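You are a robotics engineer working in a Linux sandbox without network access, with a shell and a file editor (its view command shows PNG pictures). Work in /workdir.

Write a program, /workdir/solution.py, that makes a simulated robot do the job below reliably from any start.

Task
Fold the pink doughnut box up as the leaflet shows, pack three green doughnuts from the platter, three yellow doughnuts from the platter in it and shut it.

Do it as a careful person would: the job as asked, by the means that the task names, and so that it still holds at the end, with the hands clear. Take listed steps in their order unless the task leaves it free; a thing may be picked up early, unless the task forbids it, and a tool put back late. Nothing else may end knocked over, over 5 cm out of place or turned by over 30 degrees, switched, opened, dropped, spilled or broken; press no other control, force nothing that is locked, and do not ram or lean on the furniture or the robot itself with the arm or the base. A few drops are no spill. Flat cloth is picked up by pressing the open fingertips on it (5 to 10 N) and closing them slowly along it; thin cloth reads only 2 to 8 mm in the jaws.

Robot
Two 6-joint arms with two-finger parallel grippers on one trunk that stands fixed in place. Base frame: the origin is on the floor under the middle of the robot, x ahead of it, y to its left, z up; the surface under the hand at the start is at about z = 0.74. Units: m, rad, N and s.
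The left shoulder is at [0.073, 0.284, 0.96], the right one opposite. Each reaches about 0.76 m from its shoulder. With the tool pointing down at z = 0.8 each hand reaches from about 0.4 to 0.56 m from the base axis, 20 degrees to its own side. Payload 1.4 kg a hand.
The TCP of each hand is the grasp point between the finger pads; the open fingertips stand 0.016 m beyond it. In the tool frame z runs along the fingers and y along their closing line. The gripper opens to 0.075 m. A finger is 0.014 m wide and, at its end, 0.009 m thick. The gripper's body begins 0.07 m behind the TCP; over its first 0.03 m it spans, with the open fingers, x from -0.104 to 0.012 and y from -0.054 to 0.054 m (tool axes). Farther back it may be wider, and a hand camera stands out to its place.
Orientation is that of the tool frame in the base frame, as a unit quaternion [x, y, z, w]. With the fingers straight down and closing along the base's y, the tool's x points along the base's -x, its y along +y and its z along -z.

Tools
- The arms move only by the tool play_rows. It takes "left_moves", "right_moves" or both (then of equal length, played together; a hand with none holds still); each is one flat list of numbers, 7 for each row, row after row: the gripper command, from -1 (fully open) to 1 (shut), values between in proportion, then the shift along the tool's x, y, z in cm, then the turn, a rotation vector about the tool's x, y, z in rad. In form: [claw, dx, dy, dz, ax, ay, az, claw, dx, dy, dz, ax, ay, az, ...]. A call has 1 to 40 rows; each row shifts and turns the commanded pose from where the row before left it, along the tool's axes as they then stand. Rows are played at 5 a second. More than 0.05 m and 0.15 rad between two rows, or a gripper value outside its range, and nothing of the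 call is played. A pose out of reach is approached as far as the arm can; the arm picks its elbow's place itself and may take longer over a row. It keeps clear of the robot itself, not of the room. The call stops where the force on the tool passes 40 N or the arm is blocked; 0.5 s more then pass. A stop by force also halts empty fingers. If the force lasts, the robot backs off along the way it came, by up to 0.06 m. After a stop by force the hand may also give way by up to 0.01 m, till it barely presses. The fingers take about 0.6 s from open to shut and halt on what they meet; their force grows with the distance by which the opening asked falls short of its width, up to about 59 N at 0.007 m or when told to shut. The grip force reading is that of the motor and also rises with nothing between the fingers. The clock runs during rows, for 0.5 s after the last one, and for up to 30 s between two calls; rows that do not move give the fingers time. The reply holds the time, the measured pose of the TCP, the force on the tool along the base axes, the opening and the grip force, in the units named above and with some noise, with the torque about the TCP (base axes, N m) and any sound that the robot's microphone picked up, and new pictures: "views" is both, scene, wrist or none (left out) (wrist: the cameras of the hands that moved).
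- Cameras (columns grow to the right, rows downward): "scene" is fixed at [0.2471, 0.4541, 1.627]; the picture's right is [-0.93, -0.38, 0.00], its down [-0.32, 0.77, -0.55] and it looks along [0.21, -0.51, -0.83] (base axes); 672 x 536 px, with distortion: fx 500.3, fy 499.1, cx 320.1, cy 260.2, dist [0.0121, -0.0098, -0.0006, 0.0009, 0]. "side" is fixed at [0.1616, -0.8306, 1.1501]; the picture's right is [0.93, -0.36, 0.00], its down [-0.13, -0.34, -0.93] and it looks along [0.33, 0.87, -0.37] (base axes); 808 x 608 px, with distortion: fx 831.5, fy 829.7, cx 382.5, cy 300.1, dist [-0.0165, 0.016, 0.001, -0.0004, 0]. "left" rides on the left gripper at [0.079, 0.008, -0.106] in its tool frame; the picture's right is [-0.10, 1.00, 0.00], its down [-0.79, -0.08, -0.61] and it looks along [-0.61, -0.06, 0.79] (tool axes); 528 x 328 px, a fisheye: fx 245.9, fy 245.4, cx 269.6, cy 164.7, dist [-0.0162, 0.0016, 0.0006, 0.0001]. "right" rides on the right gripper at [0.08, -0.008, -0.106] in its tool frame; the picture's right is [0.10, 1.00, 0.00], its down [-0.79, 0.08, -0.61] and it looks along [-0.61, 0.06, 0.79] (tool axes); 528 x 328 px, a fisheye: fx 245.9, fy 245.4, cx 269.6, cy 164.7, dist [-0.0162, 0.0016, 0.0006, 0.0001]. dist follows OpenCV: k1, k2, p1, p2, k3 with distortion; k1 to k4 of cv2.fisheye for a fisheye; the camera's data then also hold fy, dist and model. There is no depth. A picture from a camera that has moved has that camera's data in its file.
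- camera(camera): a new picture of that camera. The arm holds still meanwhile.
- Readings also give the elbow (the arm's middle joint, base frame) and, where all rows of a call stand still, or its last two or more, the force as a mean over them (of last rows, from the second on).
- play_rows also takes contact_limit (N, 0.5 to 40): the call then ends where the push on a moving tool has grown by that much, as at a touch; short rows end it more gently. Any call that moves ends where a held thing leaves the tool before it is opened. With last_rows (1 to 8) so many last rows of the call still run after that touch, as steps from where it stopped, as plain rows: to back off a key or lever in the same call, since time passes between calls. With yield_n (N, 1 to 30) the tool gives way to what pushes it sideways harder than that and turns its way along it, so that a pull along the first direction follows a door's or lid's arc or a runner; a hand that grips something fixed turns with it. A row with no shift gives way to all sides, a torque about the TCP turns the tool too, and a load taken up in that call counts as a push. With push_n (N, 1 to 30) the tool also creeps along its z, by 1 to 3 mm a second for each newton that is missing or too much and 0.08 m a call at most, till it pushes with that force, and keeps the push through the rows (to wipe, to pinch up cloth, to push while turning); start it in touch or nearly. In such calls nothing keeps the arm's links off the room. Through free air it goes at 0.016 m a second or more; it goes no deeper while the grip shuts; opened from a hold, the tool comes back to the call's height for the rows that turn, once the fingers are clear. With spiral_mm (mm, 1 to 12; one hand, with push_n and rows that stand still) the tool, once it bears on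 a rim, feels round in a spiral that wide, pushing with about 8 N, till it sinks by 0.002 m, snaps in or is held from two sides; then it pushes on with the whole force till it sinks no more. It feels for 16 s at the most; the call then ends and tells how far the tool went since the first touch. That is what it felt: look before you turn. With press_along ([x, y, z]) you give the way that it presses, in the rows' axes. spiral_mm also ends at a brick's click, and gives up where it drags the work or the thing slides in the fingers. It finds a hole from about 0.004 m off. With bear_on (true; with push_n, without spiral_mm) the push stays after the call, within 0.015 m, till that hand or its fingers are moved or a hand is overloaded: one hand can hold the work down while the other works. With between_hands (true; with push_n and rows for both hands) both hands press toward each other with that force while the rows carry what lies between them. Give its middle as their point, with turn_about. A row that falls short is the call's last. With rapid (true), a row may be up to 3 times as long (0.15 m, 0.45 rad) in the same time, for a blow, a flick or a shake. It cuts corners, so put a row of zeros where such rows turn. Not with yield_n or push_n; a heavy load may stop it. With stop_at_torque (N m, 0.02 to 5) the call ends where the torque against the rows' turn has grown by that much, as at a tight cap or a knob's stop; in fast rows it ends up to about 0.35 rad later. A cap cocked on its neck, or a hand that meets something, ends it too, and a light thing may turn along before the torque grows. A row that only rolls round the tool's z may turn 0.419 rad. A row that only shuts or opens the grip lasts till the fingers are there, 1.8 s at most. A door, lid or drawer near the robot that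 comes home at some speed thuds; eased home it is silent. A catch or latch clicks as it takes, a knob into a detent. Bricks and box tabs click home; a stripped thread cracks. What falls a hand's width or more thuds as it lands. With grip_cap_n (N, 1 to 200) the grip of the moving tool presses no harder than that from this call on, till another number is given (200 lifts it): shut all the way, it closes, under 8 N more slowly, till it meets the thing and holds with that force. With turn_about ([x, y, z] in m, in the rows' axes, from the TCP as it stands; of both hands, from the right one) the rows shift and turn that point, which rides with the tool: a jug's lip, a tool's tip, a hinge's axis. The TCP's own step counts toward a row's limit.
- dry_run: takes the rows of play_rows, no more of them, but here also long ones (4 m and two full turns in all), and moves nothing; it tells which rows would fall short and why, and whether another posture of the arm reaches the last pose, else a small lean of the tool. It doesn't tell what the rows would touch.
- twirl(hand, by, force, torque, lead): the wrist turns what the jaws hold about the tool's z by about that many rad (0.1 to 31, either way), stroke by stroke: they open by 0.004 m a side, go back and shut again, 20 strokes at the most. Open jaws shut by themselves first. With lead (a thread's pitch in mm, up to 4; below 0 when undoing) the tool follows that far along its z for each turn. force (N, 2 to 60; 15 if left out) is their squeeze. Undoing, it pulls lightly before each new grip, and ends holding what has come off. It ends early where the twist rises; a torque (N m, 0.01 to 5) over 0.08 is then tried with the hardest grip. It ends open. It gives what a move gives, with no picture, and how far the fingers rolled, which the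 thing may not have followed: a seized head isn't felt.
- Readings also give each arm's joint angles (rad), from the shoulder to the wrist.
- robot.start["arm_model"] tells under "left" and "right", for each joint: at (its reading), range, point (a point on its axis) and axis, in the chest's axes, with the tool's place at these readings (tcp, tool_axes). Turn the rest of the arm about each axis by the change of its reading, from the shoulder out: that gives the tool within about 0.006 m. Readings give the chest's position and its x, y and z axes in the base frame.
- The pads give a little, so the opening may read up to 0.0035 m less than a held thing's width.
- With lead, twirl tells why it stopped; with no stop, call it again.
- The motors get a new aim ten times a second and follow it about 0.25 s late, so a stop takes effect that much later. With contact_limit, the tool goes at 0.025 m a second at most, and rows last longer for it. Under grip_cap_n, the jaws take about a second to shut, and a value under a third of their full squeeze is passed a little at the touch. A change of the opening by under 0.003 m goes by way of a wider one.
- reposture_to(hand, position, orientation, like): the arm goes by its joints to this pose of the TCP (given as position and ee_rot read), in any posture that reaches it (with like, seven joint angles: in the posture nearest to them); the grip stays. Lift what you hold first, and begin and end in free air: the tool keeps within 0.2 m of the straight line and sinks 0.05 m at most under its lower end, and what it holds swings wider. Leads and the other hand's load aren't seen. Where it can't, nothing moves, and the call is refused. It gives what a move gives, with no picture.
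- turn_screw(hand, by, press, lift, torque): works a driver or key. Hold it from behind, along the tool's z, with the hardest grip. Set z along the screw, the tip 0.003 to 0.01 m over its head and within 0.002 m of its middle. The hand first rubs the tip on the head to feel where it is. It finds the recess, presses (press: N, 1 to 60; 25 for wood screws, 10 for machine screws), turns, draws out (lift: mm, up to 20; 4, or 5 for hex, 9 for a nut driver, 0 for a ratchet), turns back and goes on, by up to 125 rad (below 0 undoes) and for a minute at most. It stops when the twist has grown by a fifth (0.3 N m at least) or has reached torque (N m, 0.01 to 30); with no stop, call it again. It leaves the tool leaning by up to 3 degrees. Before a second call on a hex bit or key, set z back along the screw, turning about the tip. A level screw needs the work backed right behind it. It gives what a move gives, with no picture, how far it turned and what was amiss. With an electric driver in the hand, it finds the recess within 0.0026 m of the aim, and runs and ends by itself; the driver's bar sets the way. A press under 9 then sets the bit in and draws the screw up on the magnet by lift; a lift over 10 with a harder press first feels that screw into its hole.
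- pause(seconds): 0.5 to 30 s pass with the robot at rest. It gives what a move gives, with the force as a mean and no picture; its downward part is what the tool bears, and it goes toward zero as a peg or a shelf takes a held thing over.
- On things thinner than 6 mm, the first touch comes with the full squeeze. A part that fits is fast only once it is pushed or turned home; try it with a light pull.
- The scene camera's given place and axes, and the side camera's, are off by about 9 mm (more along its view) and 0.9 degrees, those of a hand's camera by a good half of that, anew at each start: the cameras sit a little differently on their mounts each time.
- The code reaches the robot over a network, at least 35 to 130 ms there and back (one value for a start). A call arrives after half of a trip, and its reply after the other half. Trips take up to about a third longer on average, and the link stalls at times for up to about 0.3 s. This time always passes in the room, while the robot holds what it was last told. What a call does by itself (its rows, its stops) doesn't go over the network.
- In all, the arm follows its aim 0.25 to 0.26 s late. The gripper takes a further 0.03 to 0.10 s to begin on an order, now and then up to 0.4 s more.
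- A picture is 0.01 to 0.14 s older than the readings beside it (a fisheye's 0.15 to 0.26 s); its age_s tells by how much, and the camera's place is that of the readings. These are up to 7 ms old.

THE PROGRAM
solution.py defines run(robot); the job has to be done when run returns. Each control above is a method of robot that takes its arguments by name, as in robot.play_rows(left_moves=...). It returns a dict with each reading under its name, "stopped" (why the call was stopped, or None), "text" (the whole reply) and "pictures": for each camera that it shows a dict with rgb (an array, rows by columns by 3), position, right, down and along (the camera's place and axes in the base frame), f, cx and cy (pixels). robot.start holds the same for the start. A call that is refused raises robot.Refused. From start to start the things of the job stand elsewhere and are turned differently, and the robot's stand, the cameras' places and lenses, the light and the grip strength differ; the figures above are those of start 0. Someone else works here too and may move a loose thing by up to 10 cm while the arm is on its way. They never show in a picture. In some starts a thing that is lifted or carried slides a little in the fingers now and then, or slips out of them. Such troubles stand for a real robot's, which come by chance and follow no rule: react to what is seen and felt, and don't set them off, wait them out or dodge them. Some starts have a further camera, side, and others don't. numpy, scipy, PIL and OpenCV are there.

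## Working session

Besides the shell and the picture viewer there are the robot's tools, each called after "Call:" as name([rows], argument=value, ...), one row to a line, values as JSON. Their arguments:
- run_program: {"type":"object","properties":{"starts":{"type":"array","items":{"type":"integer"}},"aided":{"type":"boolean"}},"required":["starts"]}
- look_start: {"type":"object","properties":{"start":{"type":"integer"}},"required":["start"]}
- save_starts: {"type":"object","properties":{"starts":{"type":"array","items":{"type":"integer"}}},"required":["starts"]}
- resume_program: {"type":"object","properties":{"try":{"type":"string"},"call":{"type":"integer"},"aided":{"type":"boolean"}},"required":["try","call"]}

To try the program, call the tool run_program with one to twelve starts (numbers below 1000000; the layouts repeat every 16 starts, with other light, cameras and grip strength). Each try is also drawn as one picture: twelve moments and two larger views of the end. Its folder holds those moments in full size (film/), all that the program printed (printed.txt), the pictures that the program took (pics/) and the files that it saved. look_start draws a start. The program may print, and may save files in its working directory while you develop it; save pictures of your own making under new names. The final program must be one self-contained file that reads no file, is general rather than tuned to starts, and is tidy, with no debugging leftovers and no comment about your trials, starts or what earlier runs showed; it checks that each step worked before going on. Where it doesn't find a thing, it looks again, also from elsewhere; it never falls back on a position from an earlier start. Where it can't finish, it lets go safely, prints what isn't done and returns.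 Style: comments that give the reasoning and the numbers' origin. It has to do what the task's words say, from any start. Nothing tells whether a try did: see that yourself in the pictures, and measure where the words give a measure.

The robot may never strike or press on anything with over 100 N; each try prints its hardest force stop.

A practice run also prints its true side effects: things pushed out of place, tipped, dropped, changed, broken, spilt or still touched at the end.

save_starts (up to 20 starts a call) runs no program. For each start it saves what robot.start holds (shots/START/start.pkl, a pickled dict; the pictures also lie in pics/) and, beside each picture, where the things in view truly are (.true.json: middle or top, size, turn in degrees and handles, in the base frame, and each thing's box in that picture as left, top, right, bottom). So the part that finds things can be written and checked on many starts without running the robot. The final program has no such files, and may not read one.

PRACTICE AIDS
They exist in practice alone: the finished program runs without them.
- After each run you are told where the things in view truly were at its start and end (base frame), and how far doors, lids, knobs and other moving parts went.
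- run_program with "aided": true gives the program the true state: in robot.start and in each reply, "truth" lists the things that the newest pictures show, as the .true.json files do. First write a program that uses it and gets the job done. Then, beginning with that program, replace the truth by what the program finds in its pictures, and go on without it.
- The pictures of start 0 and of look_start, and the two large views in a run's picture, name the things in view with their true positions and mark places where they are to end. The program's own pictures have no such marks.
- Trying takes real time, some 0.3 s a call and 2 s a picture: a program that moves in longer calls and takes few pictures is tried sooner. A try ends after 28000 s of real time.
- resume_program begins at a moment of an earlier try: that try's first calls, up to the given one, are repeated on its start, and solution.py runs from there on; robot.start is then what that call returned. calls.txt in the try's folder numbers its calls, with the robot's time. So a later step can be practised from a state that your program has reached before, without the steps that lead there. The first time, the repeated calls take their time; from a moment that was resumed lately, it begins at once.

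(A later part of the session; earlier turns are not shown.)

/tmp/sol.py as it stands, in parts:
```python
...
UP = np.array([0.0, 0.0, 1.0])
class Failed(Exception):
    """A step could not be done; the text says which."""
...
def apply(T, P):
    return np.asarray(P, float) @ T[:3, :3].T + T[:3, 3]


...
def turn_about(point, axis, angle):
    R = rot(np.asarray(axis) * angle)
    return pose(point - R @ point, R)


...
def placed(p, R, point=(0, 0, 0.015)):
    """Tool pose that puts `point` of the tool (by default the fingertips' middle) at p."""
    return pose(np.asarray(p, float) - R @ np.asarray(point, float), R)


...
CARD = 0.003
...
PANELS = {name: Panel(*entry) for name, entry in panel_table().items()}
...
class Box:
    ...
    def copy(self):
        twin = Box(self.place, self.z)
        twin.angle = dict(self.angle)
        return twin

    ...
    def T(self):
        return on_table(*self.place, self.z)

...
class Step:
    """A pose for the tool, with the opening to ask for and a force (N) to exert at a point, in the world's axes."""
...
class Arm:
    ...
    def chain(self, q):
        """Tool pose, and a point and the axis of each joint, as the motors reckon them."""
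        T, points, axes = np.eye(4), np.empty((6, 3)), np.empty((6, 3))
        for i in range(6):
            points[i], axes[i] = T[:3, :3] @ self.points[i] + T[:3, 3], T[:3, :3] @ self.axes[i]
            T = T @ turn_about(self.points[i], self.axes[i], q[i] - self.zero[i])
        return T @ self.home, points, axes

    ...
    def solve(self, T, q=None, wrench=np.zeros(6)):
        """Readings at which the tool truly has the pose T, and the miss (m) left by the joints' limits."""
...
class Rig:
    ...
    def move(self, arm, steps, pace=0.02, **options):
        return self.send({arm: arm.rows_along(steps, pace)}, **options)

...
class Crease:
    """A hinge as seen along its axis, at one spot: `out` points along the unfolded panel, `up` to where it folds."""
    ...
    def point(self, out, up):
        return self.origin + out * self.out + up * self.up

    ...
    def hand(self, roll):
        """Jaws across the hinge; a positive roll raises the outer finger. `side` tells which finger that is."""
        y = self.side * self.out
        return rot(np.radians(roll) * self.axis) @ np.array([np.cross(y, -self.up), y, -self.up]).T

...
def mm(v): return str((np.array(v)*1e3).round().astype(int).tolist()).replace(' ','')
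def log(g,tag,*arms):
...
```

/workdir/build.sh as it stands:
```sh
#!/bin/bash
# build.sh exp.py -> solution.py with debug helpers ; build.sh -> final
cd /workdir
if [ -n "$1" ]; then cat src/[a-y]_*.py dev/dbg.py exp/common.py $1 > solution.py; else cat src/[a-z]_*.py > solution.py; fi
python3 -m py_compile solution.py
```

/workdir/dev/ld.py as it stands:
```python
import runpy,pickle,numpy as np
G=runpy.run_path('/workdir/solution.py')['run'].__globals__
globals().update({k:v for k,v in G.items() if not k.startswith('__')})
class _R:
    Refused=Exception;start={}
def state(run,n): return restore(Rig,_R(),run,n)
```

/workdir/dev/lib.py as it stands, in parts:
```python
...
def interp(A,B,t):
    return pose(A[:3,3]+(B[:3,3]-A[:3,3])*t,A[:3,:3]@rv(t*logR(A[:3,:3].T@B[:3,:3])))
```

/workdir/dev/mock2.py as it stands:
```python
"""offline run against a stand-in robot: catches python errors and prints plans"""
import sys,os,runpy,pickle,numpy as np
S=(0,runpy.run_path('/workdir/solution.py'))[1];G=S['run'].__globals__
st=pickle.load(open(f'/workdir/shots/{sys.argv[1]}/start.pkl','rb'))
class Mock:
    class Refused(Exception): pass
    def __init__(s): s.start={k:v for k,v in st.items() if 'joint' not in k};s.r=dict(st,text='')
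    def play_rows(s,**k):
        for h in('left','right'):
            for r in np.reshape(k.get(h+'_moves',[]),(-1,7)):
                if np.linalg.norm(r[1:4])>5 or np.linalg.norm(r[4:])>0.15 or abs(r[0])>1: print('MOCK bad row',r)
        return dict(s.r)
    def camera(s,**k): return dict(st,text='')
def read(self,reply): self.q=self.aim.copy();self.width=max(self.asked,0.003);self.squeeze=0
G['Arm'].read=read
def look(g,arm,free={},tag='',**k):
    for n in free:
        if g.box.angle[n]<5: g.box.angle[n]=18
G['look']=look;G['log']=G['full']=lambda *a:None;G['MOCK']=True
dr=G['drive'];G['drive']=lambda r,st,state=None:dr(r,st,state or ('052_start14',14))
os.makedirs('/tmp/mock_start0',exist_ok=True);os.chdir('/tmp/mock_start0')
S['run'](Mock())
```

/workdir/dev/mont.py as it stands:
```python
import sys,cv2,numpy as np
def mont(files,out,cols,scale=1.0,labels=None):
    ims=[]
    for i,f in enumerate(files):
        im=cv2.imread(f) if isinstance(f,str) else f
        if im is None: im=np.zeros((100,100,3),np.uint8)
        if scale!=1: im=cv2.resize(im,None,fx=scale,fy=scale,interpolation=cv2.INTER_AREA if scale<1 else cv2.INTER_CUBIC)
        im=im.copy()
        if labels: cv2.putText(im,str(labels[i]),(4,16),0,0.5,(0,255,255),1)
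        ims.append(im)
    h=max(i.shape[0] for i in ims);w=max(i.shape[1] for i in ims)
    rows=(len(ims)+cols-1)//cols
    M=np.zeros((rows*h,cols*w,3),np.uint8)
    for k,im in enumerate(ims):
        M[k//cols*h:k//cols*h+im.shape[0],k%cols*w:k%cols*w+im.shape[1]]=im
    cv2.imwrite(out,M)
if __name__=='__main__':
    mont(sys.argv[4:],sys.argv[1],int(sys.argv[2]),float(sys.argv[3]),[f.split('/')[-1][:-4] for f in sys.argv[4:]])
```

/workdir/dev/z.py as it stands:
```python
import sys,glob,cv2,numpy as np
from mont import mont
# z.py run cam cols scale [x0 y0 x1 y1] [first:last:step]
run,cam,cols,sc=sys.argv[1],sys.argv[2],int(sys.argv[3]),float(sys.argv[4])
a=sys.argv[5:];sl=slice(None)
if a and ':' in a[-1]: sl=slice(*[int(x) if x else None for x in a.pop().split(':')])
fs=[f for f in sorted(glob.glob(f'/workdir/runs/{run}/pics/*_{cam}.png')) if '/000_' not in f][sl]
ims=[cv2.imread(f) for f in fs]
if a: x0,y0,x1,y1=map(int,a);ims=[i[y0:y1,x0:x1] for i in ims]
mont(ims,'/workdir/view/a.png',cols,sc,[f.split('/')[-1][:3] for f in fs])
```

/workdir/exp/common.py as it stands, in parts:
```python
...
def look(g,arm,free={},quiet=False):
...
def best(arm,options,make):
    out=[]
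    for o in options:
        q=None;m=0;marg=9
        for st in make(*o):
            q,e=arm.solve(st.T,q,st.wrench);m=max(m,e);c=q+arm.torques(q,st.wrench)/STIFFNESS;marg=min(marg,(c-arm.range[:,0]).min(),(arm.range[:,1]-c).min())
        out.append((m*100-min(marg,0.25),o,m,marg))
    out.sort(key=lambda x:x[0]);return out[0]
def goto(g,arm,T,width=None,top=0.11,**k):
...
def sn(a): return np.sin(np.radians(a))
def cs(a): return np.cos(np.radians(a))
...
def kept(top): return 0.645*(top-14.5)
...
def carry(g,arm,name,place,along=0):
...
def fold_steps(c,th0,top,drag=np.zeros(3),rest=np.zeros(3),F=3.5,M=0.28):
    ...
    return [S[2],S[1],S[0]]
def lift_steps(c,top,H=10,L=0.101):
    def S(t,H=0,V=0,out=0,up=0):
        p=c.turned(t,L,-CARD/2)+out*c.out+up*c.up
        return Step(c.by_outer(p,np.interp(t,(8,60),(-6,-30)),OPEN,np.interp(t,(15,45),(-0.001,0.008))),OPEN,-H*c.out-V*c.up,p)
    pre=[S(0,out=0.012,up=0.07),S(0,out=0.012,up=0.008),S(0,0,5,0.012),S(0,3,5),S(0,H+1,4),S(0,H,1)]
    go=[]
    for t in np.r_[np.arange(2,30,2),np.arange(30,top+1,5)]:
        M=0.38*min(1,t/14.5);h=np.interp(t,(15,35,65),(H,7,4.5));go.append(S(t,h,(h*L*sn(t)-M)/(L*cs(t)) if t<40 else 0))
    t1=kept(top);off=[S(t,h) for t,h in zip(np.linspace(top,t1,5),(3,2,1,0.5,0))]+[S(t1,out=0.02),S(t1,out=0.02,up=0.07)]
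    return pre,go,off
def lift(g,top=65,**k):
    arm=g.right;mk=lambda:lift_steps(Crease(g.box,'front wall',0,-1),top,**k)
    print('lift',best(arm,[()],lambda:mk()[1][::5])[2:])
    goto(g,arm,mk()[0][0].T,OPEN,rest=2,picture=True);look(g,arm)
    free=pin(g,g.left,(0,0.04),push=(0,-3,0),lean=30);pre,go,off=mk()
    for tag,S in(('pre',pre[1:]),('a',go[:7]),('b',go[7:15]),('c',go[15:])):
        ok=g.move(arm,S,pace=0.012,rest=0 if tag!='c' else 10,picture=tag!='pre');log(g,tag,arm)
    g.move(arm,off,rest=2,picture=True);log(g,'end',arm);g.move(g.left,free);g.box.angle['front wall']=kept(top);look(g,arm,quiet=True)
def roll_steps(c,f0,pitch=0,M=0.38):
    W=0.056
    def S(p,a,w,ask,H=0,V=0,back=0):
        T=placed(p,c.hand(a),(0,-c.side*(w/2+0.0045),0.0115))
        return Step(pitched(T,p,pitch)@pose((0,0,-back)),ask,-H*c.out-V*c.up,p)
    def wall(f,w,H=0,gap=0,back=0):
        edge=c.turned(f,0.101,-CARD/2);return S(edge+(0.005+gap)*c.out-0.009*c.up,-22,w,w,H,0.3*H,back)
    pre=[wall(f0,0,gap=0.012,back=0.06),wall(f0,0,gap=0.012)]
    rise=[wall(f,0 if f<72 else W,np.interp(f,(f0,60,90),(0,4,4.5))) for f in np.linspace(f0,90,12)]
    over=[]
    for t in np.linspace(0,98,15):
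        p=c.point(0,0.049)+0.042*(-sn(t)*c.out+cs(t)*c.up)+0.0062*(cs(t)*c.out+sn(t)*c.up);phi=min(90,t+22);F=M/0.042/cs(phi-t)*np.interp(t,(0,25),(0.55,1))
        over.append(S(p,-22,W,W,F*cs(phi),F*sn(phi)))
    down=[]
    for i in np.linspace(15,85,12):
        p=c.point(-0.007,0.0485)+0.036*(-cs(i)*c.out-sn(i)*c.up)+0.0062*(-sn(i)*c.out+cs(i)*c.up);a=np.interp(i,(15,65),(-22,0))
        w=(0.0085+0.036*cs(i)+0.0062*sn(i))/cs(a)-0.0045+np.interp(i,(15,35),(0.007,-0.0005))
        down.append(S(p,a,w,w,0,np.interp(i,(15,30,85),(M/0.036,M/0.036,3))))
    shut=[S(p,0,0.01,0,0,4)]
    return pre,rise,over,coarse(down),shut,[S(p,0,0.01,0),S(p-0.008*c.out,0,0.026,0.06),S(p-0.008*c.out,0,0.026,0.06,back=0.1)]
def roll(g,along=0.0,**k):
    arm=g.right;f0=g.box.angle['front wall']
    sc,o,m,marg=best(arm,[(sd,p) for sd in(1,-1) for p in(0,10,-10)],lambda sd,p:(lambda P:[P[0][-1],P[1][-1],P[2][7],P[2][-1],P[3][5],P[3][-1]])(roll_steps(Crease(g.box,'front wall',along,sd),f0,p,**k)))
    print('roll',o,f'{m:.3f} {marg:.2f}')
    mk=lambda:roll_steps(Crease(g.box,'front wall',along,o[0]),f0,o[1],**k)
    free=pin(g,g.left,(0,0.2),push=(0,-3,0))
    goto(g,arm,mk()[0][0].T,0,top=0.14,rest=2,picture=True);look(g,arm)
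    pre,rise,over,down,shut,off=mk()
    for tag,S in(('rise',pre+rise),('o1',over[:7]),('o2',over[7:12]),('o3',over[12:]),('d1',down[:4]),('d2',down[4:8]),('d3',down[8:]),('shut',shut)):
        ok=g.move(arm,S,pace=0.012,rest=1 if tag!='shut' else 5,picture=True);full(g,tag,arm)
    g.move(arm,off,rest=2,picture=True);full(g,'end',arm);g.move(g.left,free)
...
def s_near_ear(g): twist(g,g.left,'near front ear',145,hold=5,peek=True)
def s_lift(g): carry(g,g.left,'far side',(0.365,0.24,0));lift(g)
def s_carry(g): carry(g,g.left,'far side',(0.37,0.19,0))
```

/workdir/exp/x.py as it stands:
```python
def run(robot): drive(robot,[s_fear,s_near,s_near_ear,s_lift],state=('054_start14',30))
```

View /workdir/runs/055_start14/film.png

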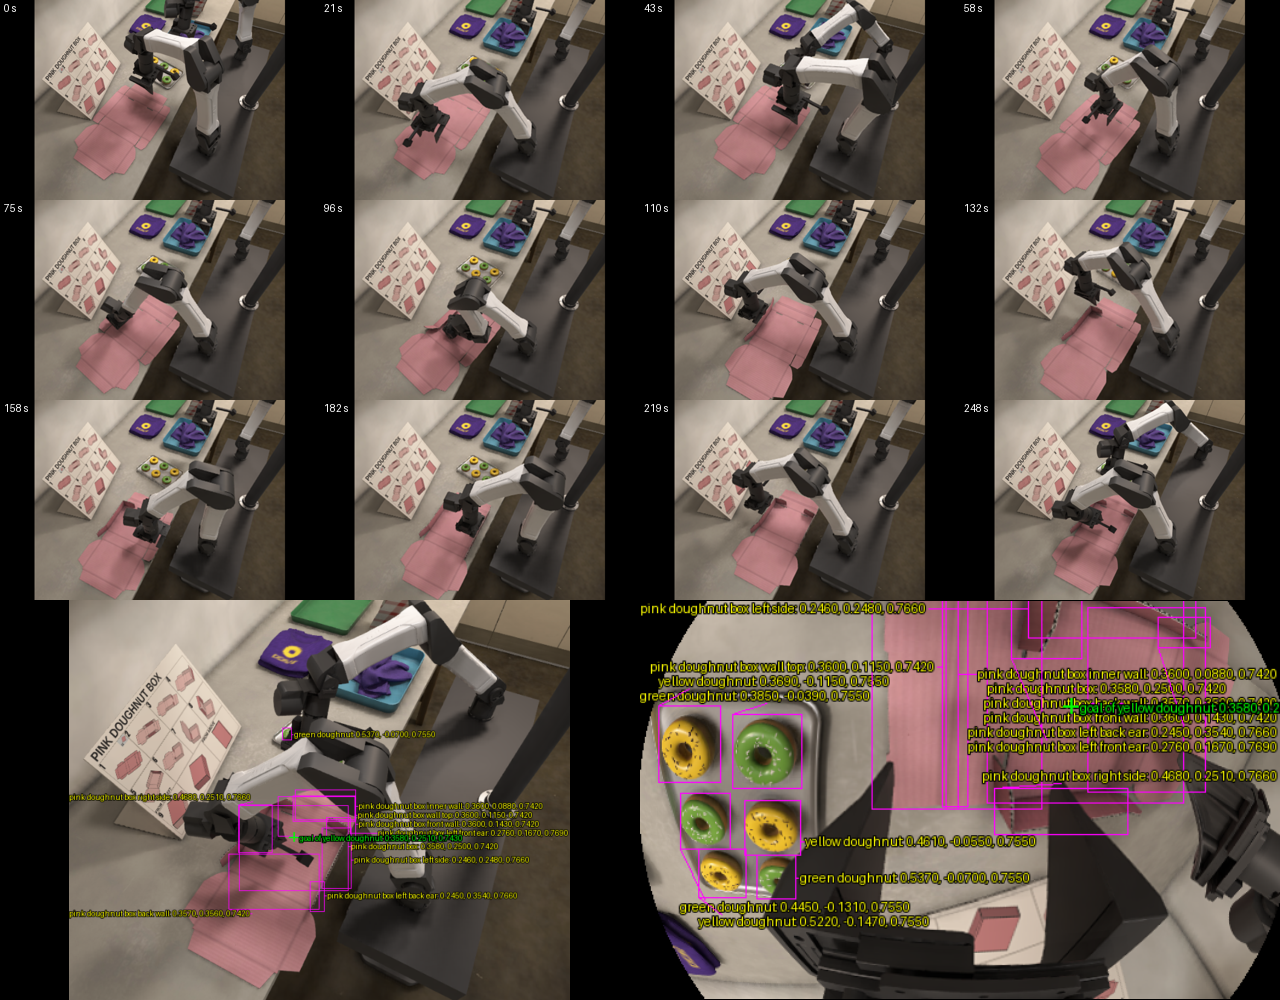

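```bash
cd /workdir/dev; python3 z.py 055_start14 left 3 0.8 6:12; python3 - <<'E'
from ld import *
g=state('055_start14',42);a=g.left;print(g.box.place)
P=fold_steps(Crease(g.box,'near side',0,1),18,152,np.array([-0.09,0,0]))
q=None
for st in P[1][-14::2]+P[1][-1:]:
    q,e=a.solve(st.T,q);T,pts,ax=a.chain(q);print(q,mm(T[:3,3]),[mm(p) for p in pts[2:]])
E
```

```text
[ 0.405  0.281 -0.004]
[-0.111  0.154  2.522  0.447  1.615  1.504] [288,289,787] ['[120,307,1221]', '[283,325,1029]', '[323,329,955]', '[285,327,919]']
[-0.093  0.338  2.292  0.713  1.637  1.522] [292,289,787] ['[167,310,1209]', '[339,326,1025]', '[363,328,944]', '[317,326,918]']
[-0.087  0.454  2.175  0.881  1.651  1.532] [281,289,787] ['[196,312,1197]', '[367,327,1013]', '[377,328,930]', '[328,326,911]']
[-0.082  0.581  2.066  1.031  1.662  1.542] [270,289,785] ['[225,314,1181]', '[393,328,994]', '[389,327,910]', '[337,326,900]']
[-0.079  0.714  1.965  1.167  1.672  1.553] [259,289,782] ['[253,315,1159]', '[415,328,967]', '[397,327,885]', '[344,326,884]']
[-0.076  0.852  1.871  1.291  1.68   1.564] [248,289,778] ['[278,317,1134]', '[432,329,934]', '[401,326,856]', '[349,326,864]']
[-0.074  1.007  1.752  1.423  1.686  1.576] [241,289,772] ['[303,318,1101]', '[449,329,896]', '[406,326,825]', '[355,326,841]']
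[-0.072  1.097  1.661  1.507  1.688  1.583] [244,289,769] ['[315,318,1080]', '[462,329,876]', '[412,325,808]', '[363,326,828]']
```

View /workdir/view/a.png

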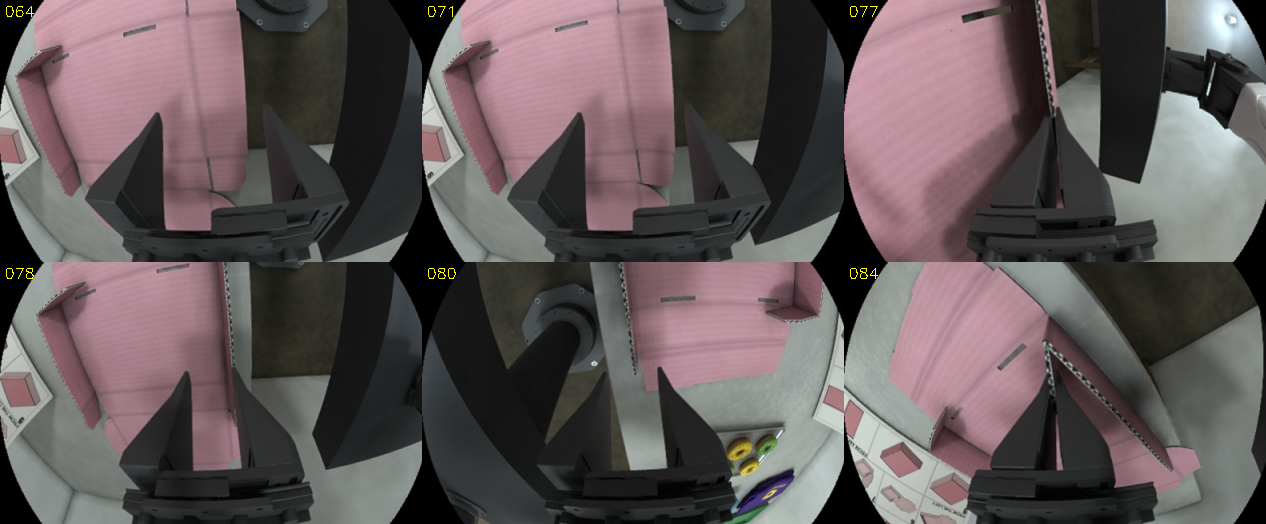

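```bash
cd /workdir
python3 - <<'E'
s=open('exp/common.py').read()
a=s.index('def lift_steps');b=s.index('def roll_steps')
open('exp/old_common.py','a').write(s[a:b])
s=s[:a]+'''def tilt_steps(box,ear,wall,side,top,F=7,depth=0.021,reach=0.034,M=0.47):
    p=PANELS[ear];sx=np.sign(p.hinge[0]);sy=p.out[1];c=Crease(box,wall);R=Crease(box,wall,0,side).hand(0)
    at=apply(box.T,(sx*(0.109-reach),sy*0.079,0.0475-depth));foot=c.point(0,-CARD/2)
    def S(t,ask,F=0,M=0,up=0):
        under=at-UP*(at[2]-foot[2])
        return Step(turn_about(foot,c.axis,-np.radians(t))@placed(at+up*UP,R),ask,-F*UP,under+c.out*M/max(F,1))
    pre=[S(0,0.04,up=depth+0.04),S(0,0.04),S(0,0)]
    go=[S(t,0,F,M*min(1,t/14.5)) for t in np.linspace(0,top,2+int(top/4))]
    t1=kept(top);off=[S(t,0,F/2,M*np.interp(t,(t1,top),(0.1,0.6))) for t in np.linspace(top,0,8)[1:]]+[S(0,0),S(0,0.025),S(0,0.025,up=depth+0.04)]
    return pre,go,off
def tilt(g,arm,ear,wall,top=55,hold=3,**k):
    sc,o,m,marg=best(arm,[(1,),(-1,)],lambda sd:(lambda P:[P[0][-1],P[1][7],P[1][-1]])(tilt_steps(g.box,ear,wall,sd,top,**k)))
    if m>0.005: raise Failed(f'tilt out of reach {m}')
    mk=lambda:tilt_steps(g.box,ear,wall,*o,top,**k)
    goto(g,arm,mk()[0][0].T,0.04,rest=2,picture=True);look(g,arm,quiet=True);pre,go,off=mk()
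    ok=g.move(arm,pre,pace=0.012,rest=3) and g.move(arm,go,rest=hold*5,picture=True);log(g,f'tilt {o} m{marg:.1f}',arm)
    g.move(arm,off,rest=2,picture=True);g.box.angle[wall]=kept(top);p0=g.box.place.copy();look(g,arm,{wall:10});print('=>',g.box.angle[wall],mm(g.box.place-p0))
'''+s[b:]
s=s.replace("def s_lift(g): carry(g,g.left,'far side',(0.365,0.24,0));lift(g)","def s_tilt(g): carry(g,g.left,'far side',(0.37,0.26,0));tilt(g,g.left,'far front ear','front wall')")
open('exp/common.py','w').write(s)
E
echo "def run(robot): drive(robot,[s_tilt,s_carry,roll],state=('055_start14',59))" > exp/x.py; ./build.sh exp/x.py && python3 dev/mock2.py 14
```

```text
carry [0,0,0] 
FAILED tilt out of reach 0.03367479709160669
```

Call:
resume_program(try="055_start14", call=59, aided=true)

```text
start 14: the program ran to its end; ended at 220 s after 7 calls; force stops 0; side effects: none; picture: runs/056_start14/film.png
truly, at the start (base frame, m): pink doughnut box middle [0.449, 0.243, 0.741], turned -5.0 degrees; green doughnut middle [0.445, -0.131, 0.755], turned -69.0 degrees; pink doughnut box inside top [0.449, 0.245, 0.743], turned -5.0 degrees; green doughnut middle [0.385, -0.039, 0.755], turned 78.0 degrees; green doughnut middle [0.537, -0.07, 0.755], turned 2.0 degrees; yellow doughnut middle [0.522, -0.147, 0.755], turned 73.0 degrees; yellow doughnut middle [0.369, -0.115, 0.755], turned 149.0 degrees; yellow doughnut middle [0.461, -0.055, 0.755], turned -140.0 degrees; pink doughnut box left front ear middle [0.307, 0.148, 0.741], turned to -0.0 degrees (shut 90.0, open 0.0); pink doughnut box left side middle [0.316, 0.255, 0.741], turned to 0.0 degrees (shut 90.0, open 0.0); pink doughnut box front wall middle [0.44, 0.138, 0.741], turned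 to -0.0 degrees (shut 90.0, open 0.0); pink doughnut box wall top middle [0.437, 0.11, 0.741], turned to -0.0 degrees (shut 90.0, open 0.0); pink doughnut box inner wall middle [0.435, 0.083, 0.741], turned to -0.0 degrees (shut 90.0, open 0.0); platter middle [0.453, -0.093, 0.746], turned -102.0 degrees; pink doughnut box left back ear middle [0.326, 0.361, 0.741], turned to 0.0 degrees (shut 90.0, open 0.0); pink doughnut box back wall middle [0.459, 0.349, 0.741], turned to -0.0 degrees (shut 90.0, open 0.0)
truly, at the end (base frame, m): pink doughnut box middle [0.363, 0.265, 0.742], turned 1.0 degrees; green doughnut middle [0.445, -0.131, 0.755], turned -69.0 degrees; pink doughnut box inside top [0.363, 0.267, 0.743], turned 1.0 degrees; green doughnut middle [0.385, -0.039, 0.755], turned 78.0 degrees; green doughnut middle [0.537, -0.07, 0.755], turned 2.0 degrees; yellow doughnut middle [0.522, -0.147, 0.755], turned 73.0 degrees; yellow doughnut middle [0.369, -0.115, 0.755], turned 149.0 degrees; yellow doughnut middle [0.461, -0.055, 0.755], turned -140.0 degrees; pink doughnut box right side middle [0.472, 0.267, 0.766], turned to 89.3 degrees (shut 90.0, open 0.0); pink doughnut box right front ear middle [0.444, 0.183, 0.766], turned to 80.5 degrees (shut 90.0, open 0.0); pink doughnut box right back ear middle [0.48, 0.371, 0.766], turned to -18.5 degrees (shut 90.0, open 0.0); pink doughnut box back wall middle [0.362, 0.372, 0.742], turned to -0.0 degrees (shut 90.0, open 0.0); pink doughnut box front wall middle [0.364, 0.159, 0.742], turned to 0.4 degrees (shut 90.0, open 0.0); pink doughnut box wall top middle [0.364, 0.131, 0.742], turned to -0.0 degrees (shut 90.0, open 0.0); pink doughnut box inner wall middle [0.365, 0.104, 0.742], turned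 to -0.0 degrees (shut 90.0, open 0.0); pink doughnut box left front ear middle [0.281, 0.183, 0.769], turned to 84.0 degrees (shut 90.0, open 0.0)
truly, parts that move: pink doughnut box left front ear turns from 90 (shut) to 0 (open) degrees: -0 at the start, -11.2 to 144.2 on the way, 84 at the end; pink doughnut box left side turns from 90 (shut) to 0 (open) degrees: 0 at the start, 0 to 141.4 on the way, 83.7 at the end; pink doughnut box front wall turns from 90 (shut) to 0 (open) degrees: -0 at the start, -0 to 0.4 on the way, 0.4 at the end; pink doughnut box wall top turns from 90 (shut) to 0 (open) degrees: -0 at the start, -0 to -0 on the way, -0 at the end; pink doughnut box inner wall turns from 90 (shut) to 0 (open) degrees: -0 at the start, -0 to -0 on the way, -0 at the end; pink doughnut box left back ear turns from 90 (shut) to 0 (open) degrees: 0 at the start, -11.5 to 0.3 on the way, -1 at the end; pink doughnut box back wall turns from 90 (shut) to 0 (open) degrees: -0 at the start, -0.4 to 2.3 on the way, -0 at the end; pink doughnut box right side turns from 90 (shut) to 0 (open) degrees: 88.9 at the start, 79.2 to 89.3 on the way, 89.3 at the end
state ([0.391, 0.287, 0.742], 2.0, 0) {'fs': 87, 'ffe': 80, 'fbe': -19, 'ns': 84, 'nfe': 84}
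carry [-2,-3,-5] 
FAILED tilt out of reach 0.033691075812094046
```

```bash
cd /workdir/dev; python3 - <<'E'
from ld import *
g=state('055_start14',59)
for arm,ear,wall in((g.left,'far front ear','front wall'),(g.left,'near front ear','front wall'),(g.right,'near front ear','front wall'),(g.right,'far front ear','front wall'),(g.left,'far back ear','back wall'),(g.left,'near back ear','back wall')):
  for top in(40,55):
    print(arm.hand,ear,top)
    for x in(0.34,0.37,0.40):
      o=''
      for y in(0.15,0.2,0.25,0.3,0.35):
        g.box.place=np.array([x,y,0])
        sc,oo,m,marg=best(arm,[(1,),(-1,)],lambda sd:(lambda P:[P[0][-1],P[1][5],P[1][-1]])(tilt_steps(g.box,ear,wall,sd,top)))
        o+=f' {oo[0]:2d}:'+(f'{marg:5.2f}' if m<0.002 else f'X{m*1e3:4.0f}')
      print('  ',x,o)
E
```

```text
left far front ear 40
   0.34  -1:X  36 -1:X  16 -1: 0.14 -1: 0.33 -1: 0.50
   0.37  -1:X  46 -1:X  26 -1:X   8 -1: 0.23 -1: 0.41
   0.4  -1:X  80 -1:X  67 -1:X  19 -1:X   2 -1: 0.28
left far front ear 55
   0.34   1:X  66 -1:X  50 -1:X  29 -1:X  10 -1: 0.22
   0.37   1:X  74 -1:X  58 -1:X  38 -1:X  18 -1: 0.11
   0.4   1:X  82 -1:X  67 -1:X  47 -1:X  28 -1:X  11
left near front ear 40
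   0.34  -1: 0.13 -1: 0.31 -1: 0.46 -1: 0.61 -1: 0.64
   0.37  -1:X   4 -1: 0.26 -1: 0.42 -1: 0.57 -1: 0.72
   0.4  -1:X  11 -1: 0.20 -1: 0.38 -1: 0.53 -1: 0.68
left near front ear 55
   0.34   1:X  26 -1:X  17 -1: 0.18 -1: 0.35 -1: 0.52
   0.37   1:X  30 -1:X  23 -1: 0.13 -1: 0.31 -1: 0.48
   0.4   1:X  37 -1:X  29 -1:X   7 -1: 0.25 -1: 0.43
right near front ear 40
   0.34  -1: 0.64 -1: 0.48 -1: 0.09 -1:X  37 -1:X  77
   0.37  -1: 0.58 -1: 0.39 -1:X  11 -1:X 110 -1:X  87
   0.4  -1: 0.50 -1: 0.27 -1:X  24 -1:X  60 -1:X  81
right near front ear 55
   0.34  -1: 0.64 -1: 0.48 -1: 0.09 -1:X  37 -1:X  82
   0.37  -1: 0.58 -1: 0.39 -1:X  11 -1:X 144 -1:X  87
   0.4  -1: 0.50 -1: 0.27 -1:X  24 -1:X  60 -1:X  81
right far front ear 40
   0.34  -1:X  73 -1:X  83 -1:X  70 -1:X 100 -1:X 139
   0.37  -1:X  27 -1:X  58 -1:X  87 -1:X 122 -1:X 154
   0.4  -1:X  48 -1:X  73 -1:X 107 -1:X 137 -1:X 158
right far front ear 55
   0.34  -1:X  87 -1:X 102 -1:X  70 -1:X 100 -1:X 139
   0.37  -1:X  27 -1:X  58 -1:X  87 -1:X 122 -1:X 154
   0.4  -1:X  48 -1:X  73 -1:X 107 -1:X 137 -1:X 158
left far back ear 40
   0.34   1: 0.75  1: 0.65  1: 0.50  1: 0.34  1: 0.14
   0.37   1: 0.67  1: 0.56  1: 0.41  1: 0.23  1:X   7
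   0.4   1: 0.57  1: 0.46  1: 0.29  1:X   2  1:X  19
left far back ear 55
   0.34   1: 0.63  1: 0.43  1: 0.23  1:X   9  1:X  29
   0.37   1: 0.54  1: 0.34  1: 0.11  1:X  18  1:X  37
   0.4   1: 0.44  1: 0.21  1:X  10  1:X  28  1:X  47
left near back ear 40
   0.34   1: 0.61  1: 0.64  1: 0.64  1: 0.62  1: 0.47
   0.37   1: 0.74  1: 0.76  1: 0.73  1: 0.58  1: 0.43
   0.4   1: 0.87  1: 0.83  1: 0.68  1: 0.54  1: 0.38
left near back ear 55
   0.34   1: 0.61  1: 0.64  1: 0.53  1: 0.36  1: 0.19
   0.37   1: 0.74  1: 0.67  1: 0.49  1: 0.32  1: 0.14
   0.4   1: 0.74  1: 0.62  1: 0.44  1: 0.26  1:X   7
```

```bash
cd /workdir; sed -i "s/tilt(g,g.left,'far front ear','front wall')/tilt(g,g.left,'near front ear','front wall')/" exp/common.py; ./build.sh exp/x.py && python3 dev/mock2.py 14
```

```text
carry [0,0,0] 
=> 26.122500000000002 [0,0,0]
saved 65 
carry [0,0,0] 
saved 67 
roll (-1, -10) 0.000 0.46
saved 80 
```

Call:
resume_program(try="055_start14", call=59, aided=true)

```text
start 14: the program ran to its end; ended at 287 s after 35 calls; force stops 0; side effects: none; picture: runs/057_start14/film.png
truly, at the start (base frame, m): pink doughnut box middle [0.449, 0.243, 0.741], turned -5.0 degrees; green doughnut middle [0.445, -0.131, 0.755], turned -69.0 degrees; pink doughnut box inside top [0.449, 0.245, 0.743], turned -5.0 degrees; green doughnut middle [0.385, -0.039, 0.755], turned 78.0 degrees; green doughnut middle [0.537, -0.07, 0.755], turned 2.0 degrees; yellow doughnut middle [0.522, -0.147, 0.755], turned 73.0 degrees; yellow doughnut middle [0.369, -0.115, 0.755], turned 149.0 degrees; yellow doughnut middle [0.461, -0.055, 0.755], turned -140.0 degrees; pink doughnut box left front ear middle [0.307, 0.148, 0.741], turned to -0.0 degrees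 (shut 90.0, open 0.0); pink doughnut box left side middle [0.316, 0.255, 0.741], turned to 0.0 degrees (shut 90.0, open 0.0); pink doughnut box front wall middle [0.44, 0.138, 0.741], turned to -0.0 degrees (shut 90.0, open 0.0); pink doughnut box wall top middle [0.437, 0.11, 0.741], turned to -0.0 degrees (shut 90.0, open 0.0); pink doughnut box inner wall middle [0.435, 0.083, 0.741], turned to -0.0 degrees (shut 90.0, open 0.0); platter middle [0.453, -0.093, 0.746], turned -102.0 degrees; pink doughnut box left back ear middle [0.326, 0.361, 0.741], turned to 0.0 degrees (shut 90.0, open 0.0); pink doughnut box back wall middle [0.459, 0.349, 0.741], turned to -0.0 degrees (shut 90.0, open 0.0)
truly, at the end (base frame, m): pink doughnut box middle [0.364, 0.199, 0.742], turned 0.0 degrees; green doughnut middle [0.445, -0.131, 0.755], turned -69.0 degrees; pink doughnut box inside top [0.364, 0.2, 0.743], turned 0.0 degrees; green doughnut middle [0.385, -0.039, 0.755], turned 78.0 degrees; green doughnut middle [0.537, -0.07, 0.755], turned 2.0 degrees; yellow doughnut middle [0.522, -0.147, 0.755], turned 73.0 degrees; yellow doughnut middle [0.369, -0.115, 0.755], turned 149.0 degrees; yellow doughnut middle [0.461, -0.055, 0.755], turned -140.0 degrees; pink doughnut box inner wall middle [0.365, 0.093, 0.81], turned to 1.3 degrees (shut 90.0, open 0.0); pink doughnut box wall top middle [0.365, 0.088, 0.784], turned to 49.2 degrees (shut 90.0, open 0.0); pink doughnut box lid middle [0.363, 0.406, 0.741], turned to 0.0 degrees (shut 90.0, open 0.0); pink doughnut box front wall middle [0.365, 0.102, 0.761], turned to 52.0 degrees (shut 90.0, open 0.0); pink doughnut box left front ear middle [0.282, 0.117, 0.769], turned to 84.1 degrees (shut 90.0, open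 0.0); pink doughnut box right front ear middle [0.445, 0.119, 0.767], turned to 86.4 degrees (shut 90.0, open 0.0); pink doughnut box lid flap middle [0.362, 0.502, 0.742], turned to 0.1 degrees (shut 90.0, open 0.0); pink doughnut box back wall middle [0.364, 0.305, 0.742], turned to -0.1 degrees (shut 90.0, open 0.0)
truly, parts that move: pink doughnut box left front ear turns from 90 (shut) to 0 (open) degrees: -0 at the start, -0 to 107.9 on the way, 84.1 at the end; pink doughnut box left side turns from 90 (shut) to 0 (open) degrees: 0 at the start, 0 to 83.7 on the way, 83.3 at the end; pink doughnut box front wall turns from 90 (shut) to 0 (open) degrees: -0 at the start, -0 to 92.3 on the way, 52 at the end; pink doughnut box wall top turns from 90 (shut) to 0 (open) degrees: -0 at the start, -0 to 88.6 on the way, 49.2 at the end; pink doughnut box inner wall turns from 90 (shut) to 0 (open) degrees: -0 at the start, -0 to 11.9 on the way, 1.3 at the end; pink doughnut box left back ear turns from 90 (shut) to 0 (open) degrees: 0 at the start, -1 to 0 on the way, -0.9 at the end; pink doughnut box back wall turns from 90 (shut) to 0 (open) degrees: -0 at the start, -1.5 to 2.5 on the way, -0.1 at the end; pink doughnut box right front ear turns from 90 (shut) to 0 (open) degrees: 80.5 at the start, 80 to 111.3 on the way, 86.4 at the end
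state ([0.391, 0.287, 0.742], 2.0, 0) {'fs': 87, 'ffe': 80, 'fbe': -19, 'ns': 84, 'nfe': 84}
carry [-1,1,-3] 
69 tilt (-1,) m0.2 l[-80,-99,17] e[-5,3,0] r[1,2,0] F[-1,0,5] R8 w1.9 g51 box[-5,-28,69]y1t56 nfe=88 fw=56 ffe=84
  look 0.77 [-1,1] 1 fw=31+-1(27.7)
=> 27.7 [-1,1,14]
saved 70 
carry [-1,3,-10] 
saved 72 
roll (-1, -10) 0.000 0.45
  look 0.83 [-3,1] 1 
77 rise r[1,-107,81] e[1,10,3] r[2,0,0] F[0,-3,3] R5 w55.8 g0 box[-2,5,11]y-0t5 iw=4 wt=5 fw=89 ffe=89
79 o1 r[0,-95,64] e[-1,-7,-7] r[-2,0,0] F[0,-4,11] R9 w55.8 g0 box[-2,5,1]y-0t0 wt=29 iw=12 fw=92 nfe=106 ffe=111
81 o2 r[1,-87,52] e[0,-16,2] r[-3,1,0] F[-1,-4,15] R15 w56.3 g0 box[-2,5,1]y-0t0 wt=62
83 o3 r[1,-86,51] e[0,-18,16] r[-3,1,0] F[-1,-7,20] R20 w56.3 g0 box[-2,5,1]y-0t0 wt=65
85 d1 r[1,-78,54] e[0,-14,28] r[-1,2,0] F[-1,-5,25] R23 w38.4 g0 box[-2,5,1]y-0t0 wt=68 ffe=108
87 d2 r[3,-72,56] e[2,-2,38] r[1,0,0] F[-2,-3,20] R19 w26.9 g0 box[-2,5,1]y-0t0 wt=73
89 d3 r[5,-72,52] e[5,5,41] r[2,-1,0] F[-2,-3,14] R15 w14.6 g8 box[-2,5,1]y-0t0 wt=89 iw=7 ffe=94 nfe=95
91 shut r[4,-72,54] e[4,3,43] r[1,-1,1] F[-2,-3,17] R18 w0.0 g35 box[-1,5,1]y-0t0 iw=1 ffe=90
93 end r[-13,-76,116] e[4,-1,6] r[0,-1,0] F[0,-1,0] R3 w59.9 g0 box[-2,5,2]y-0t0 wt=49 fw=52 nfe=84
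saved 94
```

```bash
cd /workdir/dev; python3 z.py 057_start14 right 3 0.8; ls ../runs/057_start14/pics/*png | xargs -n1 basename | tr '\n' ' '
```

```text
089_left.png 092_scene.png 093_right.png 094_left.png 096_left.png 097_left.png 100_left.png 101_left.png 104_left.png 108_right.png 109_right.png 110_left.png 111_right.png 113_left.png 114_right.png 115_left.png 116_right.png 117_left.png 118_right.png 119_left.png 120_right.png 121_left.png 122_right.png 123_left.png 124_right.png 125_left.png 126_right.png 127_left.png 
```

View /workdir/view/a.png

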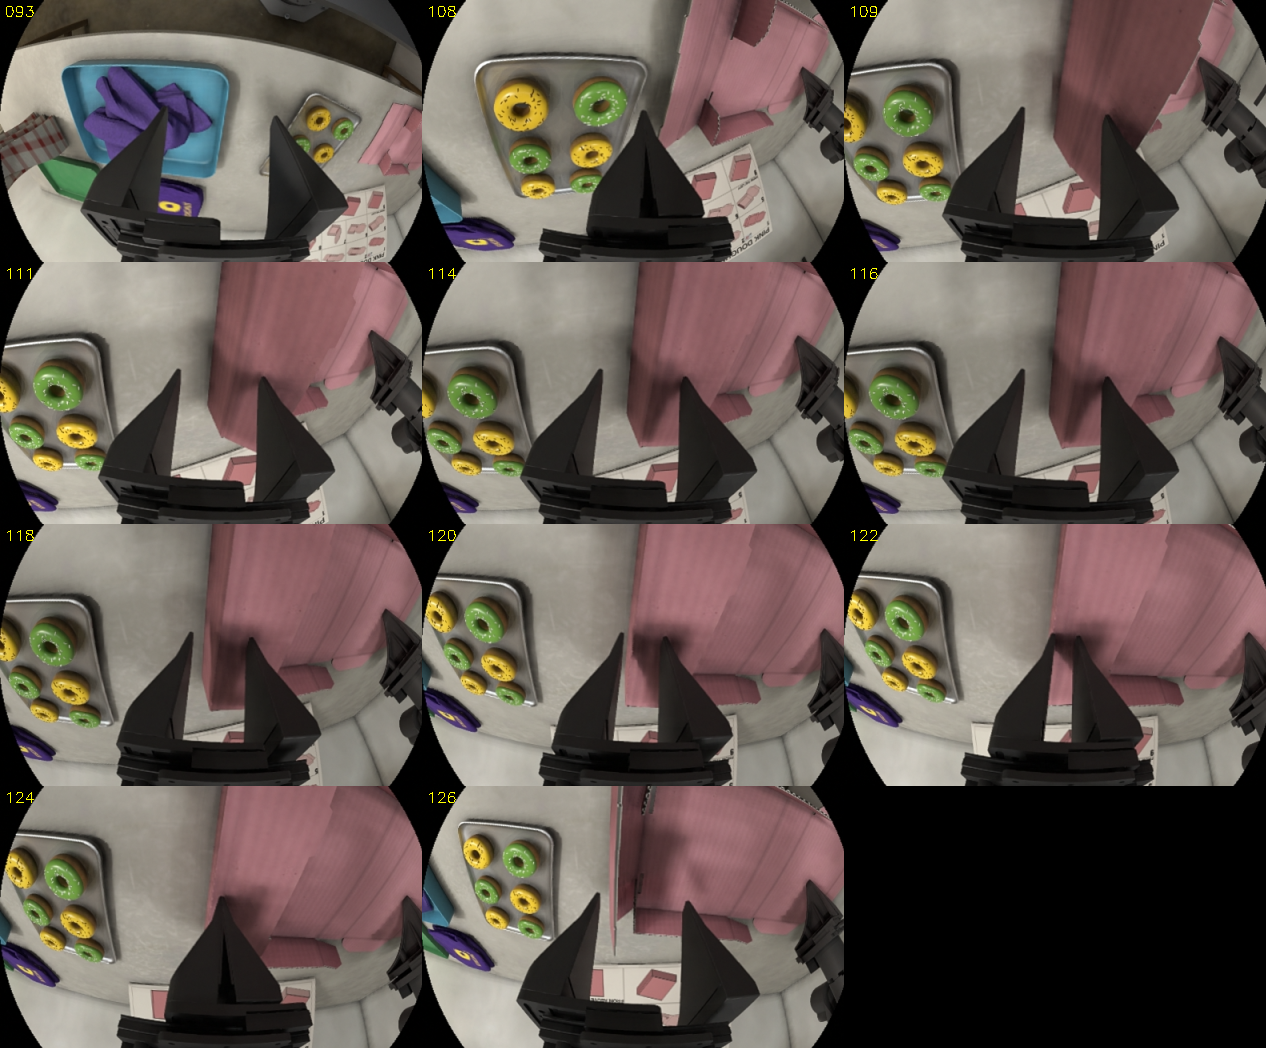

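```bash
cd /workdir
python3 - <<'E'
s=open('exp/common.py').read()
a=s.index('    over=[]\n');b=s.index('    shut=[S(p,0,0.01')
s=s[:a]+'''    over=[]
    for t in np.linspace(0,91,14):
        p=c.point(-0.002,0.049)+0.046*(-sn(t)*c.out+cs(t)*c.up)+0.0062*(cs(t)*c.out+sn(t)*c.up);phi=t+np.interp(t,(50,90),(0,10));F=M/0.046*np.interp(t,(0,25,70,90),(0.5,1,1.1,1.4))
        over.append(S(p,-22,W,W,F*cs(phi),F*sn(phi)))
    down=[]
    for i in np.linspace(8,85,12):
        p=c.point(-0.007+np.interp(i,(8,30,60,85),(0.001,0.004,0.004,0)),0.0485)+0.039*(-cs(i)*c.out-sn(i)*c.up)+0.0062*(-sn(i)*c.out+cs(i)*c.up);a=np.interp(i,(8,55),(-22,0))
        w=(0.0085+0.039*cs(i)+0.0062*sn(i))/cs(a)-0.0045+np.interp(i,(8,25),(0.004,-0.0005))
        down.append(S(p,a,w,w,np.interp(i,(8,30,60),(-3,-2,4)),np.interp(i,(8,20,40,85),(16,18,14,3))))
'''+s[b:]
s=s.replace("def roll_steps(c,f0,pitch=0,M=0.38):\n    W=0.056","def roll_steps(c,f0,pitch=0,M=0.4):\n    W=0.06")
s=s.replace("('o1',over[:7]),('o2',over[7:12]),('o3',over[12:]),('d1',down[:4]),('d2',down[4:8]),('d3',down[8:])","('o1',over[:7]),('o2',over[7:11]),('o3',over[11:]),('d0',down[:2]),('d1',down[2:5]),('d2',down[5:8]),('d3',down[8:])")
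open('exp/common.py','w').write(s)
E
echo "def run(robot): drive(robot,[roll],state=('057_start14',72))" > exp/x.py; ./build.sh exp/x.py && python3 dev/mock2.py 14
```

```text
roll (-1, -10) 0.000 0.54
saved 86 
```

Call:
resume_program(try="057_start14", call=72, aided=true)

```text
start 14: the program ran to its end; ended at 289 s after 29 calls; force stops 0; side effects: none; picture: runs/058_start14/film.png
truly, at the start (base frame, m): pink doughnut box middle [0.449, 0.243, 0.741], turned -5.0 degrees; green doughnut middle [0.445, -0.131, 0.755], turned -69.0 degrees; pink doughnut box inside top [0.449, 0.245, 0.743], turned -5.0 degrees; green doughnut middle [0.385, -0.039, 0.755], turned 78.0 degrees; green doughnut middle [0.537, -0.07, 0.755], turned 2.0 degrees; yellow doughnut middle [0.522, -0.147, 0.755], turned 73.0 degrees; yellow doughnut middle [0.369, -0.115, 0.755], turned 149.0 degrees; yellow doughnut middle [0.461, -0.055, 0.755], turned -140.0 degrees; pink doughnut box left front ear middle [0.307, 0.148, 0.741], turned to -0.0 degrees (shut 90.0, open 0.0); pink doughnut box left side middle [0.316, 0.255, 0.741], turned to 0.0 degrees (shut 90.0, open 0.0); pink doughnut box front wall middle [0.44, 0.138, 0.741], turned to -0.0 degrees (shut 90.0, open 0.0); pink doughnut box wall top middle [0.437, 0.11, 0.741], turned to -0.0 degrees (shut 90.0, open 0.0); pink doughnut box inner wall middle [0.435, 0.083, 0.741], turned to -0.0 degrees (shut 90.0, open 0.0); platter middle [0.453, -0.093, 0.746], turned -102.0 degrees; pink doughnut box left back ear middle [0.326, 0.361, 0.741], turned to 0.0 degrees (shut 90.0, open 0.0); pink doughnut box back wall middle [0.459, 0.349, 0.741], turned to -0.0 degrees (shut 90.0, open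 0.0)
truly, at the end (base frame, m): pink doughnut box middle [0.362, 0.197, 0.742], turned 0.0 degrees; green doughnut middle [0.445, -0.131, 0.755], turned -69.0 degrees; pink doughnut box inside top [0.362, 0.199, 0.743], turned 0.0 degrees; green doughnut middle [0.385, -0.039, 0.755], turned 78.0 degrees; green doughnut middle [0.537, -0.07, 0.755], turned 2.0 degrees; yellow doughnut middle [0.522, -0.147, 0.755], turned 73.0 degrees; yellow doughnut middle [0.369, -0.115, 0.755], turned 149.0 degrees; yellow doughnut middle [0.461, -0.055, 0.755], turned -140.0 degrees; pink doughnut box inner wall middle [0.363, 0.089, 0.811], turned to 1.3 degrees (shut 90.0, open 0.0); pink doughnut box wall top middle [0.363, 0.086, 0.784], turned to 42.2 degrees (shut 90.0, open 0.0); pink doughnut box front wall middle [0.363, 0.1, 0.761], turned to 52.7 degrees (shut 90.0, open 0.0); pink doughnut box left front ear middle [0.28, 0.115, 0.769], turned to 84.1 degrees (shut 90.0, open 0.0); pink doughnut box lid middle [0.36, 0.404, 0.741], turned to 0.0 degrees (shut 90.0, open 0.0); pink doughnut box right front ear middle [0.445, 0.116, 0.768], turned to 83.7 degrees (shut 90.0, open 0.0); pink doughnut box back wall middle [0.361, 0.303, 0.742], turned to -0.0 degrees (shut 90.0, open 0.0); pink doughnut box lid flap middle [0.36, 0.501, 0.742], turned to 0.1 degrees (shut 90.0, open 0.0)
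truly, parts that move: pink doughnut box left front ear turns from 90 (shut) to 0 (open) degrees: -0 at the start, -0 to 118.7 on the way, 84.1 at the end; pink doughnut box left side turns from 90 (shut) to 0 (open) degrees: 0 at the start, 0 to 83.7 on the way, 83.3 at the end; pink doughnut box front wall turns from 90 (shut) to 0 (open) degrees: -0 at the start, -0 to 93.3 on the way, 52.7 at the end; pink doughnut box wall top turns from 90 (shut) to 0 (open) degrees: -0 at the start, -0 to 75 on the way, 42.2 at the end; pink doughnut box inner wall turns from 90 (shut) to 0 (open) degrees: -0 at the start, -0 to 11.8 on the way, 1.3 at the end; pink doughnut box left back ear turns from 90 (shut) to 0 (open) degrees: 0 at the start, -1 to 0 on the way, -0.9 at the end; pink doughnut box back wall turns from 90 (shut) to 0 (open) degrees: -0 at the start, -1.6 to 2.5 on the way, -0 at the end; pink doughnut box right front ear turns from 90 (shut) to 0 (open) degrees: 80.5 at the start, 80 to 125.9 on the way, 83.7 at the end
state ([0.362, 0.197, 0.742], 0.0, 0) {'fw': 22, 'fs': 89, 'ffe': 81, 'fbe': -18, 'ns': 83, 'nfe': 84}
roll (-1, -10) 0.000 0.56
  look 0.88 [-3,3] 1 
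82 rise r[1,-108,81] e[0,11,4] r[2,-1,0] F[0,-2,2] R5 w60.1 g0 box[-2,3,11]y-0t5 iw=4 wt=5 fw=90 bw=2 ffe=90 nfe=90
84 o1 r[0,-96,62] e[-1,-11,-11] r[-3,0,-1] F[1,-7,6] R9 w59.9 g0 box[-2,3,1]y-0t0 wt=32 iw=12 fw=93 nfe=116 ffe=126
86 o2 r[1,-87,52] e[0,-18,-4] r[-4,0,-1] F[0,-5,13] R14 w59.9 g0 box[-2,3,1]y-0t0 wt=66
88 o3 r[1,-87,50] e[1,-23,11] r[-5,1,-1] F[-1,-4,22] R22 w60.3 g0 box[-2,3,1]y-0t0 ffe=122
90 d0 r[-1,-85,48] e[-2,-22,15] r[-3,2,0] F[-1,-2,30] R27 w51.4 g1 box[-2,3,1]y-0t0 wt=70 iw=9 ffe=119
92 d1 r[2,-78,56] e[2,-10,31] r[0,1,0] F[-1,-3,30] R26 w39.7 g0 box[-2,3,1]y-0t0
94 d2 r[2,-73,57] e[1,0,40] r[2,0,0] F[-2,-5,23] R23 w29.2 g0 box[-2,3,1]y-0t0 nfe=118
96 d3 r[2,-64,56] e[1,12,48] r[4,0,1] F[-2,-6,15] R16 w12.9 g0 box[-2,3,1]y-0t0 wt=73
98 shut r[6,-61,56] e[5,14,48] r[4,-1,1] F[-2,-3,19] R17 w0.0 g40 box[-2,3,1]y-0t0
100 end r[-16,-77,106] e[1,-2,0] r[-1,-1,0] F[0,0,-3] R2 w60.4 g0 box[-2,3,2]y-0t0 iw=1 wt=42 bw=-0 fw=53 nfe=84
saved 101
```

```bash
cd /workdir/dev; python3 z.py 058_start14 left 3 1.6 20 0 284 200 2:8;  ls ../runs/058_start14/pics/ | head -30| tr '\n' ' '
```

```text
105_left.json 105_left.png 109_scene.json 109_scene.png 110_right.json 110_right.png 111_left.json 111_left.png 114_right.json 114_right.png 115_right.json 115_right.png 117_left.json 117_left.png 118_right.json 118_right.png 119_left.json 119_left.png 120_right.json 120_right.png 121_left.json 121_left.png 122_right.json 122_right.png 123_left.json 123_left.png 124_right.json 124_right.png 125_left.json 125_left.png 
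```

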